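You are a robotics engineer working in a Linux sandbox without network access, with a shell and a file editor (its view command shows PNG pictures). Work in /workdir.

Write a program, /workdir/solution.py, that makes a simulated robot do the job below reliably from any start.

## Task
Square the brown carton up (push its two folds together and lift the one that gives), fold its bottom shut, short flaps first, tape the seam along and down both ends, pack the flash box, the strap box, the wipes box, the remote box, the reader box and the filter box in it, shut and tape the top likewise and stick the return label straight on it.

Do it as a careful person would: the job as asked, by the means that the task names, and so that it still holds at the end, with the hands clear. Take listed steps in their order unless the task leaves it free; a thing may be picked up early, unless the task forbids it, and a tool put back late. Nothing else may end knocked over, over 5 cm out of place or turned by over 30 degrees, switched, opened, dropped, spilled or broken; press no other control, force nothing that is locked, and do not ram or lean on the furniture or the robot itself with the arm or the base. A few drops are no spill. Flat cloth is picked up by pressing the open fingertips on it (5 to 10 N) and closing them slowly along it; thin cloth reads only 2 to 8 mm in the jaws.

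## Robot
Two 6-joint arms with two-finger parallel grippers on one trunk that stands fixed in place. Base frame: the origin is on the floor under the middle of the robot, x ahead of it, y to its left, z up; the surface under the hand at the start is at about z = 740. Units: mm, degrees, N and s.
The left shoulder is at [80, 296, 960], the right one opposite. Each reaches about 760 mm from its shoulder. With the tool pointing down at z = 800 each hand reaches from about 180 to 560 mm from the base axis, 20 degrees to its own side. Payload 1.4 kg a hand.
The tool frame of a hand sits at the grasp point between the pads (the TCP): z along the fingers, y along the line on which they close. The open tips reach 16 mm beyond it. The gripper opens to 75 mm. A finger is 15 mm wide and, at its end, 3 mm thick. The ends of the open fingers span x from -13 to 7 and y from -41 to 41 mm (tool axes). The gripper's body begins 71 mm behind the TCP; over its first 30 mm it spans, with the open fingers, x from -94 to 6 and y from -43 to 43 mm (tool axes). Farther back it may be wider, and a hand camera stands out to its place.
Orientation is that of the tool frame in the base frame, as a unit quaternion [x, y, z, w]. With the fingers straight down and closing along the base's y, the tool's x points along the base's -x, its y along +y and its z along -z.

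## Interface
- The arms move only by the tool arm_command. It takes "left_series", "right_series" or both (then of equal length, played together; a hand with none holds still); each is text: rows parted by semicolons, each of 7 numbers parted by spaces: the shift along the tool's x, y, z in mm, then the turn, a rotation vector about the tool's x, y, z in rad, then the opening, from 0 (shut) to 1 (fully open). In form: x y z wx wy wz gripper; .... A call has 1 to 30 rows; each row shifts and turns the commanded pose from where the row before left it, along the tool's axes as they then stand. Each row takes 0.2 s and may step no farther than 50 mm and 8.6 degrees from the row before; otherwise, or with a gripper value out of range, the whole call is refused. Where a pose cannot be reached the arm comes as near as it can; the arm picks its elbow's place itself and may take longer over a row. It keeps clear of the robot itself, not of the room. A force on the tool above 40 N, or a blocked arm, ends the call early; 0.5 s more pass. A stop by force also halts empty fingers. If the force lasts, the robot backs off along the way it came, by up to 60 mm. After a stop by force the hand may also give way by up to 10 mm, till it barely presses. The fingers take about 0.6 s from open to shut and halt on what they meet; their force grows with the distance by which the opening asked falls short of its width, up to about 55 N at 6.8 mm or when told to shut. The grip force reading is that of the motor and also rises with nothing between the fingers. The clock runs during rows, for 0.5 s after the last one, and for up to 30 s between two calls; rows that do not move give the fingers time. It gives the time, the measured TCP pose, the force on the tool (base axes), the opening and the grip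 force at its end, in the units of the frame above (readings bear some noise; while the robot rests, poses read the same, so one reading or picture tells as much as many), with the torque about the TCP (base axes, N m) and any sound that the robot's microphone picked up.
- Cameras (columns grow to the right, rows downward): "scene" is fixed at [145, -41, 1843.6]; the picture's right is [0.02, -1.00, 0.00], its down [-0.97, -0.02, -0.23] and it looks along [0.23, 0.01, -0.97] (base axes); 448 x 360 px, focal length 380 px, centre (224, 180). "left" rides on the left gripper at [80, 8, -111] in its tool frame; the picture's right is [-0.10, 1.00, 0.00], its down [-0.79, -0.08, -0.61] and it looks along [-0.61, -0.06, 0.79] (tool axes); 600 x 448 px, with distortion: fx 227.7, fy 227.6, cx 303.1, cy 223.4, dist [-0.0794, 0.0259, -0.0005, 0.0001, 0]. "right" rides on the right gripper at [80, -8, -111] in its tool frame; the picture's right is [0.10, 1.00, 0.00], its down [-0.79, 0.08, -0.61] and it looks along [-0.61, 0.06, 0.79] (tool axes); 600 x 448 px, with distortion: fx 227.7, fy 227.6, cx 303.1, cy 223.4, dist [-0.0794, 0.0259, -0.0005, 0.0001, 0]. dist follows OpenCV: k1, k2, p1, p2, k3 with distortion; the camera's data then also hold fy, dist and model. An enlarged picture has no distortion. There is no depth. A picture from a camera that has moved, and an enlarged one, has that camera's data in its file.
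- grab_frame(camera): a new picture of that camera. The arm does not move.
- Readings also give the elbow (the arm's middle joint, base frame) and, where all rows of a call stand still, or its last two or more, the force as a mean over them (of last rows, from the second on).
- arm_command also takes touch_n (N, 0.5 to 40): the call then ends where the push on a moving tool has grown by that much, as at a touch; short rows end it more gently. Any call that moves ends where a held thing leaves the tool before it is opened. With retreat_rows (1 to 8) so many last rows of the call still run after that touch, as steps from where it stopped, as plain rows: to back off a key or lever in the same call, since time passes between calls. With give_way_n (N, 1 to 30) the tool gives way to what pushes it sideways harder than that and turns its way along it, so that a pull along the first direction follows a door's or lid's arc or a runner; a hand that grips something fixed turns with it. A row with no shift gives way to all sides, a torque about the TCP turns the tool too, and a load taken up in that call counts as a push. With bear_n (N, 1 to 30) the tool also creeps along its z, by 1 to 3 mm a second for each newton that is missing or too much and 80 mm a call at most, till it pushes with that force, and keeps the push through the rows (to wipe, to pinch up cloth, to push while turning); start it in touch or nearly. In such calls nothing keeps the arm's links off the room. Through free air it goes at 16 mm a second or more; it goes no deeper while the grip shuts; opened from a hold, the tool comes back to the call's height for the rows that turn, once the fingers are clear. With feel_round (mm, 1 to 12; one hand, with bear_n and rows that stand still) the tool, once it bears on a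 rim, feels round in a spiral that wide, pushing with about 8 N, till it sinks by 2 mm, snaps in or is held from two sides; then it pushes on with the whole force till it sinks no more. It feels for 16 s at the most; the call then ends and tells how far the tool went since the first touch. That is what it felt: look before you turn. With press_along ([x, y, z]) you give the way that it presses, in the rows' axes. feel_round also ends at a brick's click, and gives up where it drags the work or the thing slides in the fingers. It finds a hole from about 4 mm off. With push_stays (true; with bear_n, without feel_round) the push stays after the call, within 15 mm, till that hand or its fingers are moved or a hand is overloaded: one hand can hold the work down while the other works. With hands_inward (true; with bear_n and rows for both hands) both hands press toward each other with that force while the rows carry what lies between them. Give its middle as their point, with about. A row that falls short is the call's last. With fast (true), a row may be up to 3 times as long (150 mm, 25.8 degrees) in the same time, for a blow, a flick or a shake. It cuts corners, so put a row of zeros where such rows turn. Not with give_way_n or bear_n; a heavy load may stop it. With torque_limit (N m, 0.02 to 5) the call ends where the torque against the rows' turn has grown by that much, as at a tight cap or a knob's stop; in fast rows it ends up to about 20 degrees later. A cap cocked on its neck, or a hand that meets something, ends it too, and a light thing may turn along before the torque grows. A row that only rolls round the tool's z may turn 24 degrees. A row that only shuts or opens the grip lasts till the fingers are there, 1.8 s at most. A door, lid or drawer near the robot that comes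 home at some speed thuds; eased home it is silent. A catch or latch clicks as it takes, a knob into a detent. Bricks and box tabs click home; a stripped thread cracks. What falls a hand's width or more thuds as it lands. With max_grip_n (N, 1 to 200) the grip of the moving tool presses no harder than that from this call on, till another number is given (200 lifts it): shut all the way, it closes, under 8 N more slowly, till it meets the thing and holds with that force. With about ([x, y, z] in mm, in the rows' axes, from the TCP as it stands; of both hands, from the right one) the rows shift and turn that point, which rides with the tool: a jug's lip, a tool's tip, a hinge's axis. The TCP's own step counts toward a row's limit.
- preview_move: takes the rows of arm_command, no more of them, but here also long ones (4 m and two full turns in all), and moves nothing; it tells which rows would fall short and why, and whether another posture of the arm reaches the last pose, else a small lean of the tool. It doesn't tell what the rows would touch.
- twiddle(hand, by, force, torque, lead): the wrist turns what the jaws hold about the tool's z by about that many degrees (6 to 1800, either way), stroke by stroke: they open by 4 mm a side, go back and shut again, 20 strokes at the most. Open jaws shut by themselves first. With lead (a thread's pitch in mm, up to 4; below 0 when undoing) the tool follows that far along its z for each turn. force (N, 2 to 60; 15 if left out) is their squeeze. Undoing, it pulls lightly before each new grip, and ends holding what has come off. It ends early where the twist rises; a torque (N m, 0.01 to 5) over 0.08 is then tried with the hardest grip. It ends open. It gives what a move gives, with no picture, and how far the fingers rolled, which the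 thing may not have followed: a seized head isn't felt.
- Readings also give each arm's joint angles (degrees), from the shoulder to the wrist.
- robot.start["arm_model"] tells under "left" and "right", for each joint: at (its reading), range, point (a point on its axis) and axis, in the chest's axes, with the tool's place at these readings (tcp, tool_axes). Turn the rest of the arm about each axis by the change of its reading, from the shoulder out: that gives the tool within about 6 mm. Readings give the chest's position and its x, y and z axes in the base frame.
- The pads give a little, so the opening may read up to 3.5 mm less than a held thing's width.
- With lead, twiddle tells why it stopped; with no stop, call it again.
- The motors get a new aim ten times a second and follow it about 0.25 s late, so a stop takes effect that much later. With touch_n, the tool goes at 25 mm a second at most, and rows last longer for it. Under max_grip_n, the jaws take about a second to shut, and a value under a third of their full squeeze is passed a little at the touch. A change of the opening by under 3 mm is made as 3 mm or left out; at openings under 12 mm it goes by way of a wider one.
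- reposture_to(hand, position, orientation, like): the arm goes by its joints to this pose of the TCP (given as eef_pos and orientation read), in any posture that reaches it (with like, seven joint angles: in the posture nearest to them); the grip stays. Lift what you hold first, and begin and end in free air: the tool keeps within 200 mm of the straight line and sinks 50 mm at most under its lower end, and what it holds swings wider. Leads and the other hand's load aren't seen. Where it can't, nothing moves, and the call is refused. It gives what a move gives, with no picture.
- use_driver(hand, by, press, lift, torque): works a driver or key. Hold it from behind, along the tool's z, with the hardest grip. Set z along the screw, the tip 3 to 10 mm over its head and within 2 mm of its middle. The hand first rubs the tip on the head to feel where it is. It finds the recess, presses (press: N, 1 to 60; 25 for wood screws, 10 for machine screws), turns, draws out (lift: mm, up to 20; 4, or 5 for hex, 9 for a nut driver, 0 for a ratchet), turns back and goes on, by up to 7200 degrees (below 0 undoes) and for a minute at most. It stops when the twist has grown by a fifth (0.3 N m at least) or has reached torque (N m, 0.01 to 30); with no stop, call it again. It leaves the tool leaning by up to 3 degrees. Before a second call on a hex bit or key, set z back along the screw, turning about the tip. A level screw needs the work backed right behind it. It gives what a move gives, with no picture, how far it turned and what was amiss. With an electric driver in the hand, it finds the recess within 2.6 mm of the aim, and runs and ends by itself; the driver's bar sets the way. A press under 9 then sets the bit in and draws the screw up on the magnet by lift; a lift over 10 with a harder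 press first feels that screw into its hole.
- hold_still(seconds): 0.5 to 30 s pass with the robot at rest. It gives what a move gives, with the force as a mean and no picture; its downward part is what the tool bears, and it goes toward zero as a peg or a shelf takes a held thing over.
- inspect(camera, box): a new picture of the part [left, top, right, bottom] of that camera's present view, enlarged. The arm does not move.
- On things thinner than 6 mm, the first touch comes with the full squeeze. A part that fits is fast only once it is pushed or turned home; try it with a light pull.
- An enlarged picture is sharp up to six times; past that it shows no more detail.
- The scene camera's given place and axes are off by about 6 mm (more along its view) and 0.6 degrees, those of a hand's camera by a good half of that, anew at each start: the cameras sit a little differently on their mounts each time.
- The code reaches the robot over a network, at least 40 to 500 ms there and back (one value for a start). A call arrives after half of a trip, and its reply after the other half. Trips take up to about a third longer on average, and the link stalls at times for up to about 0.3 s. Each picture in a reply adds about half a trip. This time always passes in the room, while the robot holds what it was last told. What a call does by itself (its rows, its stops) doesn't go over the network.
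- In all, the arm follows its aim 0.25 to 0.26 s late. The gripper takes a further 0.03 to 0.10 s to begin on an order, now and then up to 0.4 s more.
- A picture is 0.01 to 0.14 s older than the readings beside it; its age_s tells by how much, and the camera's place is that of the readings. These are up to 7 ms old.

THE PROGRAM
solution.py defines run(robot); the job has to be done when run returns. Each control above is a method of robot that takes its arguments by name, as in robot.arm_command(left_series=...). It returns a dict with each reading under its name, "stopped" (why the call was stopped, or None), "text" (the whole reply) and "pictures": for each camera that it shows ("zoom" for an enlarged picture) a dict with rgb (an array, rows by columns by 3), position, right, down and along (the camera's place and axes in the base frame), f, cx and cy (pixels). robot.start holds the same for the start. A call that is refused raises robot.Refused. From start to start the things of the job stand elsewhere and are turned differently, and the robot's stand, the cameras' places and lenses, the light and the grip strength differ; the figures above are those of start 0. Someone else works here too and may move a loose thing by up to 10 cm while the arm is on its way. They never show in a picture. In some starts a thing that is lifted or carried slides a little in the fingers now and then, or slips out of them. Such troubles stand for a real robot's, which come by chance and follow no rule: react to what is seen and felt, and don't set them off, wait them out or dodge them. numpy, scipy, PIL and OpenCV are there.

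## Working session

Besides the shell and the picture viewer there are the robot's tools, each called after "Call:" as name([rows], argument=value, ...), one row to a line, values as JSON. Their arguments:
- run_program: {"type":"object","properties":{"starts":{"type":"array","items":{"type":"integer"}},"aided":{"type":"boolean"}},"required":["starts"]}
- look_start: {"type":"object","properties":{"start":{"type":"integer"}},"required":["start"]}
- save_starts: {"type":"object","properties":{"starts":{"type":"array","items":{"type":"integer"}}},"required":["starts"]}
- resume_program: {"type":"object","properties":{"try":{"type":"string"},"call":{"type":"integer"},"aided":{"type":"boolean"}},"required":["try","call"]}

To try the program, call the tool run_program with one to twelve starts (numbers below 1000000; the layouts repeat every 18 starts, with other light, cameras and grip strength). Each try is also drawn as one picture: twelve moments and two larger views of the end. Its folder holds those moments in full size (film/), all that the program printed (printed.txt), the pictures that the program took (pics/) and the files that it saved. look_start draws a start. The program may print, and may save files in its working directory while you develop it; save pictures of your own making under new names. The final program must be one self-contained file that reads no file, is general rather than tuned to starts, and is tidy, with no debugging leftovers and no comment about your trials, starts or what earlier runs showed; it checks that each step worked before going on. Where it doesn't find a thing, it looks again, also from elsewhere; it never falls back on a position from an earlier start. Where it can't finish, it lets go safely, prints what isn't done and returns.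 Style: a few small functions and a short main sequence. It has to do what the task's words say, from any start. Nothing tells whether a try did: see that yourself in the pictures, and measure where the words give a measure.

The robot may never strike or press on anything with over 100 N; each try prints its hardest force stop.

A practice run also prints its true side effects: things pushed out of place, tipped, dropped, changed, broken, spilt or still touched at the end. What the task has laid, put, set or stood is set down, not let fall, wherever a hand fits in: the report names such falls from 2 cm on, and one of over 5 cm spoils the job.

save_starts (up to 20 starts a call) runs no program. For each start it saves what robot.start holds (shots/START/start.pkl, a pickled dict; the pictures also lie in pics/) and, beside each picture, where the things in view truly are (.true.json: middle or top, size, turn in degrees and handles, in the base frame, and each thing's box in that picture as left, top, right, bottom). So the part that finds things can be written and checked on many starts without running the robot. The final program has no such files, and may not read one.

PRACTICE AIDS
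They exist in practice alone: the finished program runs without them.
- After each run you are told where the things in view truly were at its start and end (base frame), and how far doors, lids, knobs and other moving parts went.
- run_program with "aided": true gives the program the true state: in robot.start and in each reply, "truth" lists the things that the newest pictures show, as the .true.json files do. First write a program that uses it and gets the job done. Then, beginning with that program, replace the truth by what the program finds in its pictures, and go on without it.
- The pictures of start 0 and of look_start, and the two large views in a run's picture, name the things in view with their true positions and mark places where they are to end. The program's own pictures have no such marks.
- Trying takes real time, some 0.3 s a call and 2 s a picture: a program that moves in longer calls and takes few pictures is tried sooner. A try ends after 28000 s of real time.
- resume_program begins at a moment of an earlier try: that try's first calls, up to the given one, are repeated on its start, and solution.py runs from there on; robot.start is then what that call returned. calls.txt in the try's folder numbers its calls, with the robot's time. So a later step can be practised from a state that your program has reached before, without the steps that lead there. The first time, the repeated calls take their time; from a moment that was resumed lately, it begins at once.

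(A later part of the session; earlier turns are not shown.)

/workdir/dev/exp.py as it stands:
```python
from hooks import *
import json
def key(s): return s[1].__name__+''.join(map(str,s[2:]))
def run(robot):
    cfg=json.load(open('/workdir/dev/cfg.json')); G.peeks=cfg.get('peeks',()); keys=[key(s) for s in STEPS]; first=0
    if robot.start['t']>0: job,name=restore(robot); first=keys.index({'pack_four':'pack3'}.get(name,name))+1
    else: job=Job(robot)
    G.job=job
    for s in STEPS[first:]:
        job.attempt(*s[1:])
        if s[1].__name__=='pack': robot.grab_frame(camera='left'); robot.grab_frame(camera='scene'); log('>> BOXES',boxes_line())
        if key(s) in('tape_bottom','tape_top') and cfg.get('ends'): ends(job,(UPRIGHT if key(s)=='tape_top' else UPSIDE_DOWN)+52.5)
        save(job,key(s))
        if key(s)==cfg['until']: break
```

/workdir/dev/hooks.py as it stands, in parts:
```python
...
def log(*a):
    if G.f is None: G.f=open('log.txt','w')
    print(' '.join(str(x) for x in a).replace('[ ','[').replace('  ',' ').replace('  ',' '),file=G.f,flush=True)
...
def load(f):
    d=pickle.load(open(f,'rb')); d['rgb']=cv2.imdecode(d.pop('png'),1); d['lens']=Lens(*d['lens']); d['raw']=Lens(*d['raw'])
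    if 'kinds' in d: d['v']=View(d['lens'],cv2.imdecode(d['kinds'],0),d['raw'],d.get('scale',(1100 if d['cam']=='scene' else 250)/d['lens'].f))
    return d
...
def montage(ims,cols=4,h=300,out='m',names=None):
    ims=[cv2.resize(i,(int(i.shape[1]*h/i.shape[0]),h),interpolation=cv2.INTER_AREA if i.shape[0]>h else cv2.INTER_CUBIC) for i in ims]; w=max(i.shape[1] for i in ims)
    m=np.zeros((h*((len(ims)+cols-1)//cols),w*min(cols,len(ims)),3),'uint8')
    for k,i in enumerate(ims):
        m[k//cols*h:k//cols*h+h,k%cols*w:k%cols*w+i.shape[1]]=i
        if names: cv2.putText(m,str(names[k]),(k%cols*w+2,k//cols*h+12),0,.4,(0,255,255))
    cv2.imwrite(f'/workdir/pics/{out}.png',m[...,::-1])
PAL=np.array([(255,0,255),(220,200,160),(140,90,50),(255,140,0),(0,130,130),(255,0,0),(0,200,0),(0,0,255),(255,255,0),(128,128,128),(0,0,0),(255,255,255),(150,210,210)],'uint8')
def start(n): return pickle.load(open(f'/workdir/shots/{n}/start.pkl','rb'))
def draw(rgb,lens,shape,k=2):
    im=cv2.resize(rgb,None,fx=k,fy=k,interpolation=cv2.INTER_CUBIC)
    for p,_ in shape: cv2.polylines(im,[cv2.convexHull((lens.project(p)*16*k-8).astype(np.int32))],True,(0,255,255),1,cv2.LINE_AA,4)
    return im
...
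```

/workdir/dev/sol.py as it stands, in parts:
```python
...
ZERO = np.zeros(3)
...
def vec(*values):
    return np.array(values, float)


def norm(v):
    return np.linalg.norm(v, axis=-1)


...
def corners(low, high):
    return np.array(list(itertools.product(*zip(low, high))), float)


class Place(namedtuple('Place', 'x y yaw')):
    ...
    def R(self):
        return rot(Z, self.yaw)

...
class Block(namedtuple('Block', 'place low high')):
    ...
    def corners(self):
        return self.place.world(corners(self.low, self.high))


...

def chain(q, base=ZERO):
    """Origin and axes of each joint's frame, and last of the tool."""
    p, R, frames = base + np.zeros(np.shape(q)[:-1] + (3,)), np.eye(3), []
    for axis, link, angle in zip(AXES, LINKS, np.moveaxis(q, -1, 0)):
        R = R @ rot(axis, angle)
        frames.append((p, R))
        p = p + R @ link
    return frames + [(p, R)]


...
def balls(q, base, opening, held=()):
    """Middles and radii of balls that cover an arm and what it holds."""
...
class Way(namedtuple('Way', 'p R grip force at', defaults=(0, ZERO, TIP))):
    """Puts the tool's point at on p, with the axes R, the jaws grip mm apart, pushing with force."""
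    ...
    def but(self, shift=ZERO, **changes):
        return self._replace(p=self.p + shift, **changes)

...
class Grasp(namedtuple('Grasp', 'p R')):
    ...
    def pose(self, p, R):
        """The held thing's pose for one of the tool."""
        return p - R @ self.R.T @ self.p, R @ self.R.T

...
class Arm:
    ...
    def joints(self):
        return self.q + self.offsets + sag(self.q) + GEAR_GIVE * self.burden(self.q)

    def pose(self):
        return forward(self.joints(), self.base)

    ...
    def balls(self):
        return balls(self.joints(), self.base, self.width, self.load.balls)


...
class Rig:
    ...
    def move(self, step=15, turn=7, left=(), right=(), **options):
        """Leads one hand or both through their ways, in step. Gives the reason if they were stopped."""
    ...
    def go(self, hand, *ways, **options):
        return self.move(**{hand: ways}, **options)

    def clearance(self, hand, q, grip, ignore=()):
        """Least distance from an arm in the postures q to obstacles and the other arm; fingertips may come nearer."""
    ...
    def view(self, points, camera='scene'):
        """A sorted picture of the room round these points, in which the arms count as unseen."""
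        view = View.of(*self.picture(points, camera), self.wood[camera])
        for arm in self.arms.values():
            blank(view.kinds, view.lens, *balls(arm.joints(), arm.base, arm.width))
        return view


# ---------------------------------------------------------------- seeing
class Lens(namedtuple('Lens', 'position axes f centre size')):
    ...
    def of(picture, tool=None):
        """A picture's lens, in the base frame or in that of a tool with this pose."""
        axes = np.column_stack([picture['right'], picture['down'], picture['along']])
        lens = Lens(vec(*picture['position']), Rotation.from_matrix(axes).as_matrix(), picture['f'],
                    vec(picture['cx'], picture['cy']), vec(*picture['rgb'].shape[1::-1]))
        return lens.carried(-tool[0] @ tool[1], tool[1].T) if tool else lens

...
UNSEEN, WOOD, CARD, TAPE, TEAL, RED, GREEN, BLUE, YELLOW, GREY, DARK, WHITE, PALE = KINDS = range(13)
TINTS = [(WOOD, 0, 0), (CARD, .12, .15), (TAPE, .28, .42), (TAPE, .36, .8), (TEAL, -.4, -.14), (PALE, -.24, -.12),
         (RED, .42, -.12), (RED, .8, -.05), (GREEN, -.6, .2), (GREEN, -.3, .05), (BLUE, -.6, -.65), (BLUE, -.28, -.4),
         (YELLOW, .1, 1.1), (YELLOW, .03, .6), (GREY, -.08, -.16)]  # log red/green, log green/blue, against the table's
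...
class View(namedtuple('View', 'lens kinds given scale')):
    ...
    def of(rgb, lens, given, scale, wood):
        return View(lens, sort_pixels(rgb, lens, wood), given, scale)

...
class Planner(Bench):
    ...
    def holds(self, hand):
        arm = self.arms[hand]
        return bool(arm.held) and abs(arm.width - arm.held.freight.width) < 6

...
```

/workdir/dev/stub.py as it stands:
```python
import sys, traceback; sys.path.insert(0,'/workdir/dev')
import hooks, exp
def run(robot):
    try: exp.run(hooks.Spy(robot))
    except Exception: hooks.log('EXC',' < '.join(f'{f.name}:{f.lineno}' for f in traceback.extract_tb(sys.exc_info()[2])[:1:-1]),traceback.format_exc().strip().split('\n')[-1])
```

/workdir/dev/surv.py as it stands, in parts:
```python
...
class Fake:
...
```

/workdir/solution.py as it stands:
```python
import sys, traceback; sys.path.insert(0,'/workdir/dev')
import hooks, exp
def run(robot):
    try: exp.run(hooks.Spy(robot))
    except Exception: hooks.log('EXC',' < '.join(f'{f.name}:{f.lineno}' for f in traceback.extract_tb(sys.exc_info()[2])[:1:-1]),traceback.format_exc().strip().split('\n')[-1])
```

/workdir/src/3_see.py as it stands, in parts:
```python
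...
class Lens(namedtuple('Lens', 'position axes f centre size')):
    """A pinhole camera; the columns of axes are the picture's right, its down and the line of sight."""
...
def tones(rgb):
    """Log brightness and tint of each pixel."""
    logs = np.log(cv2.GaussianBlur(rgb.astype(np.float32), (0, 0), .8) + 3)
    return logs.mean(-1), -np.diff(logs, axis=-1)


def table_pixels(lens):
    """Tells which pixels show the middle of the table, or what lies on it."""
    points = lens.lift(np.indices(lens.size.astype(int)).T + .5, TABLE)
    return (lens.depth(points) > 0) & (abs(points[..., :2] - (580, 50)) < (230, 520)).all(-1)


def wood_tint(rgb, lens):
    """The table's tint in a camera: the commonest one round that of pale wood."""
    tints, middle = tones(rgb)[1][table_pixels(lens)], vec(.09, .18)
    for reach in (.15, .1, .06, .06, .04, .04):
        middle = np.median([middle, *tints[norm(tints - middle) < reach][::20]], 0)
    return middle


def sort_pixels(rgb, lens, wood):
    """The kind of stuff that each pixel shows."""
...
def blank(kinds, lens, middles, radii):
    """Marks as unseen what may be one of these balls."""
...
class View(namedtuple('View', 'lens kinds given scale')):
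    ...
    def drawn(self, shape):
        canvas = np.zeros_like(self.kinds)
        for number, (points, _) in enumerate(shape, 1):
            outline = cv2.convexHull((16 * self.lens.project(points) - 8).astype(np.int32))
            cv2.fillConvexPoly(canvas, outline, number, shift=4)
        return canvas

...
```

```bash
cd /workdir; cat > /tmp/a.py <<'E'
from hooks import *
ims=[]
for n in map(int,sys.argv[1:]):
    st=start(n); pic=st['pictures']['scene']; L=Lens.of(pic); w=wood_tint(pic['rgb'],L); print(n,w*100,L.position)
    ims+=[pic['rgb'],PAL[sort_pixels(pic['rgb'],L,w)]]
montage(ims,4,260)
E
cd dev; PYTHONPATH=.:$PYTHONPATH python3 /tmp/a.py 216 110 201 44
```

```text
216 [2.9 5.3] [ -16.4   -2.6 1788.8]
110 [ 7.4 16.2] [-1118.7 -1317.9  2067.7]
201 [16.4 28.1] [ 119.1  163.6 1764. ]
44 [ 2.1 13.5] [  49.3  566.5 1674.1]
```

View /workdir/pics/m.png

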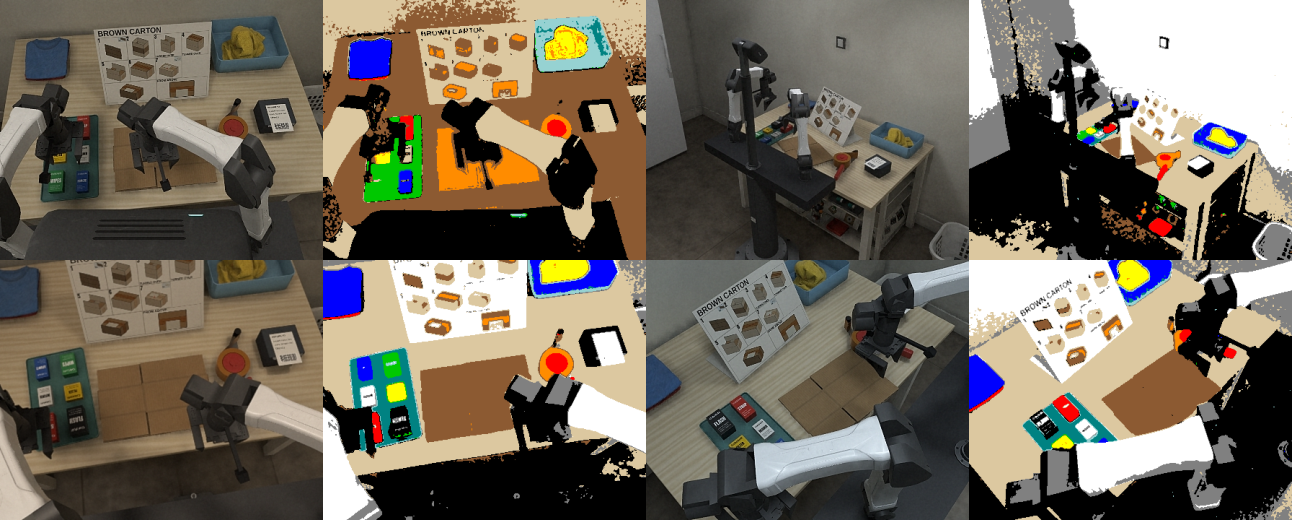

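```bash
cd /workdir; cat > /tmp/w.py <<'E'
from hooks import *
def new(rgb,lens):
    tints=tones(rgb)[1][table_pixels(lens)]
    counts=np.histogram2d(*tints.T,200,[(-1,1),(-1,1)])[0]
    likely=np.log(cv2.GaussianBlur(counts,(0,0),2)+len(tints)/2e4+1e-9)
    votes=likely+sum(np.roll(likely,(-round(100*a),-round(100*b)),(0,1)) for kind,a,b in TINTS if kind in (WOOD,GREY,CARD,TEAL))
    return (vec(*np.unravel_index(votes.argmax(),votes.shape))-99.5)/100,votes
if __name__=='__main__':
  W={c:[] for c in('scene','left','right')}
  for n in sorted(int(n) for n in os.listdir('/workdir/shots')):
    st=start(n)
    for c in W:
        pic=st['pictures'][c]; rgb=pic['rgb']; L=Lens.of(pic); o=wood_tint(rgb,L); w,V=new(rgb,L)
        i,j=np.unravel_index(V.argmax(),V.shape); U=V.copy(); U[i-8:i+9,j-8:j+9]=-99; W[c].append([*w,*(w-o),V.max()-U.max()])
        if norm(o-w)>.03: print(n,c,o*100,w*100,'margin %.1f'%(V.max()-U.max()))
  for c in W: A=np.array(W[c]); print(c,A.min(0)*100,np.median(A,0)*100,A.max(0)*100)
E
cd dev; PYTHONPATH=.:$PYTHONPATH python3 /tmp/w.py
```

```text
216 scene [2.9 5.3] [11.5 23.5] margin 5.4
scene [ -2.5  10.5  -0.9  -1.1 535.5] [  8.5  18.5   0.   -0.2 822.7] [  17.5   28.5    8.6   18.2 1006.6]
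left [ -0.5  11.5  -1.   -0.5 468.5] [  8.5  18.5   0.    0.2 661.6] [ 17.5  27.5   1.1   2.2 791.1]
right [ -2.5  10.5  -0.6  -0.7 483.5] [  9.5  19.5   0.    0.3 638.7] [ 16.5  26.5   1.2   1.3 729.1]
```

```bash
cd /workdir; tools/ed <<'E'
fn('wood_tint','''def wood_tint(rgb, lens):
    """The table's tint in a camera: the one beside which those of card, tray and grey things turn up as well."""
    tints = tones(rgb)[1][table_pixels(lens)]
    counts = cv2.GaussianBlur(np.histogram2d(*tints.T, 200, 2 * [(-1, 1)])[0], (0, 0), 2)
    likely = np.log(counts + len(tints) / 20000 + .001)
    votes = likely + sum(np.roll(likely, (-round(100 * red), -round(100 * green)), (0, 1))
                         for kind, red, green in TINTS if kind in (WOOD, CARD, TEAL, GREY))
    return (vec(*np.unravel_index(votes.argmax(), votes.shape)) - 99.5) / 100
''')
sub(('''        """A sorted picture of the room round these points, in which the arms count as unseen."""
''','''        """A sorted picture of the room round these points, in which the robot counts as unseen."""
'''),
('''            blank(view.kinds, view.lens, *balls(arm.joints(), arm.base, arm.width))
''','''            blank(view.kinds, view.lens, *balls(arm.joints(), arm.base, arm.width))
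        if camera == 'scene':
            view.kinds[(view.drawn(BODY) > 0) & np.isin(view.kinds, NEUTRAL)] = UNSEEN
'''),
('''

def chain(q, base=ZERO):''','''
BODY = [(corners(*ends), None) for ends in (((-100, -420, 830), (178, 420, 872)), ((-90, -35, 872), (-20, 35, 1500)))]


def chain(q, base=ZERO):'''))
E
cat > /tmp/a.py <<'E'
from surv import *
ims=[]
for n in map(int,sys.argv[1:]):
    st=start(n); j=Job(Fake(st)); v=j.view(ROOM); rgb=st['pictures']['scene']['rgb']
    ims+=[draw(rgb,v.lens,BODY),PAL[v.kinds]]
montage(ims,4,300)
E
cd dev; PYTHONPATH=.:$PYTHONPATH python3 /tmp/a.py 216 110 53 1;  PYTHONPATH=.:$PYTHONPATH python3 surv.py 216 110 53 1 19 33
```

```text
0 1 [212. -46.] [641. -51.   0.] missed 2
     216 [212. -46.] [641. -51.   0.]  tra 21 car  - tap  - lab 22
1 2 [158.  28.] [636.   54.   -9.5] missed 2
     1 [162.  32.] [638.  58. -10.]  tra  3 car  - tap  ? lab  2
     19 [154.  24.] [634.  50.  -9.]  tra 10 car  8 tap  - lab  5
2 1 [206.   2.] [685.   84.  -11.8] missed 2
     110 [206.   2.] [685.   84.  -11.8]  tra  - car  - tap  ? lab 42
15 1 [160.  36.] [648.   56.   13.5] missed 2
     33 [160.  36.] [648.   56.   13.5]  tra  6 car  - tap  - lab  6
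17 1 [196.  90.] [638.  106.5   7. ] missed 2
     53 [196.  90.] [638.  106.5   7. ]  tra  ? car 10 tap  - lab  -
```

View /workdir/pics/m.png

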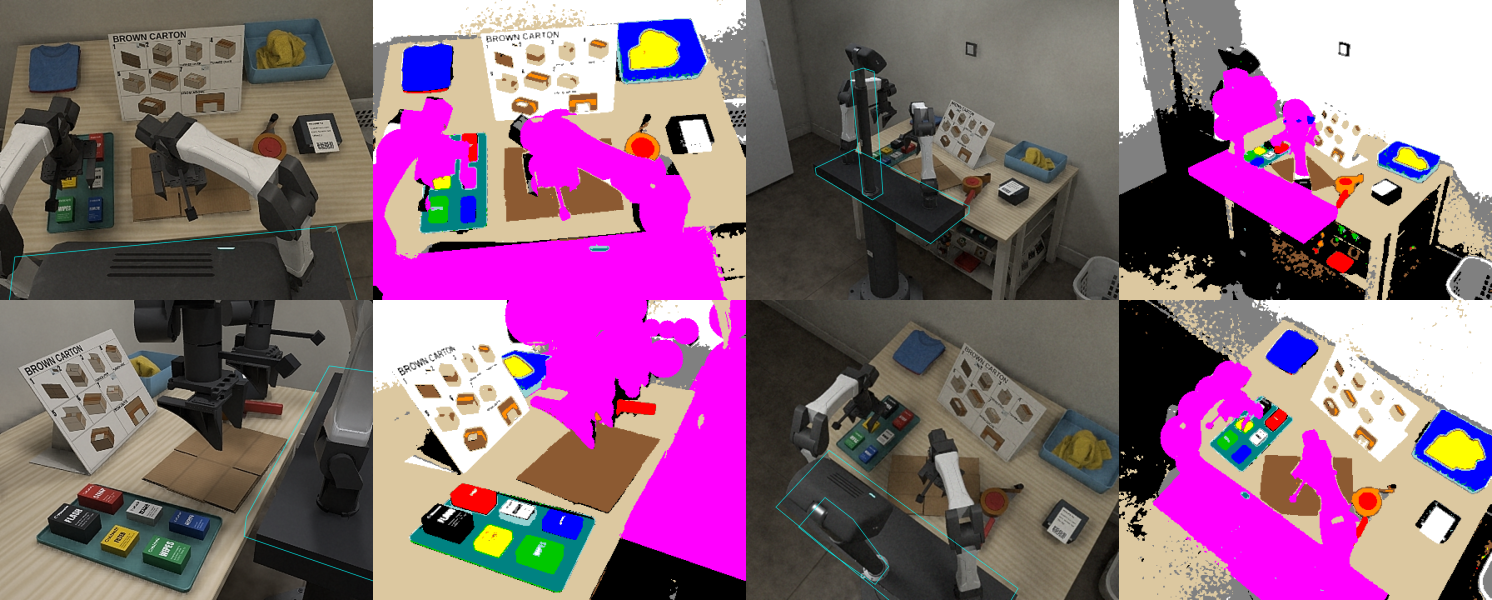

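```bash
cd /workdir; tools/ed <<'E'
sub(('''        for hand, arm in self.arms.items():
            if arm.held and not self.holds(hand):
''','''        touching = {}
        for hand, arm in self.arms.items():
            if arm.held and not self.holds(hand):
'''),
('''            way = Way(*arm.pose(), 0 if arm.held else max(arm.width + 10, arm.aim.grip), ZERO, ZERO)
            if arm.aim.force.any() or self.clearance(hand, arm.joints(), arm.width) < 15:
                self.go(hand, way)
                self.go(hand, way.but(25 * (Z - way.R[:, 2])), way.but(110 * Z - 25 * way.R[:, 2]))
''','''            if arm.aim.force.any() or self.clearance(hand, arm.joints(), arm.width) < 15:
                touching[hand] = [Way(*arm.pose(), 0 if arm.held else max(arm.width + 10, arm.aim.grip), ZERO, ZERO)]
        self.move(**touching)
        for hand, (way,) in touching.items():
            self.go(hand, way.but(25 * (Z - way.R[:, 2])), way.but(110 * Z - 25 * way.R[:, 2]))
'''))
E
cat > /tmp/w2.py <<'E'
from hooks import *
for d in sorted(glob.glob('/workdir/runs/138_start*'))[:12:2]:
    for c in HANDS:
        S=[s for s in (load(f) for f in sorted(glob.glob(d+f'/p*_{c}.pkl'))[:11]) if 'finger' in s['where']]
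        A=np.array([wood_tint(s['rgb'],s['lens']) for s in S])*100; m=np.median(A,0); print(d[-8:],c,m,np.sort(norm(A-m)).round())
E
cd dev; PYTHONPATH=.:$PYTHONPATH python3 /tmp/w2.py; cd ..; cp dev/stub.py solution.py
```

```text
start110 left [11.5 19.5] [0. 0. 0. 1. 1. 1. 1. 1. 1. 2. 2.]
start110 right [ 8.5 16.5] [ 0.  0.  0.  0.  0.  1.  1.  1.  3.  5. 70.]
start113 left [ 5.5 14.5] [0. 0. 0. 0. 1. 1. 1. 1. 1. 1. 2.]
start113 right [ 5.5 14.5] [0. 0. 0. 0. 1. 1. 1. 1. 1. 1. 2.]
start115 left [10.5 21.5] [0. 0. 0. 0. 0. 0. 1. 1. 1. 1. 1.]
start115 right [22.5 27.5] [0. 0. 1. 1. 1. 1. 1. 1. 1. 1. 1.]
start117 left [ 9.5 16.5] [0. 0. 0. 0. 0. 0. 0. 1. 1. 1. 1.]
start117 right [ 7.5 15.5] [0. 0. 0. 0. 0. 0. 1. 1. 1. 1. 1.]
start210 left [ 9.5 21.5] [  0.   0.   0.   1.   1.   1.   1.   1.   1.   3. 163.]
start210 right [15.5 24.5] [0. 0. 0. 0. 0. 1. 1. 1. 1. 1. 1.]
_start39 left [ 4.5 13.5] [0. 0. 0. 0. 1. 1. 1. 1. 1. 2. 3.]
_start39 right [ 7.5 14.5] [0. 0. 1. 1. 1. 1. 1. 1. 1. 1. 1.]
```

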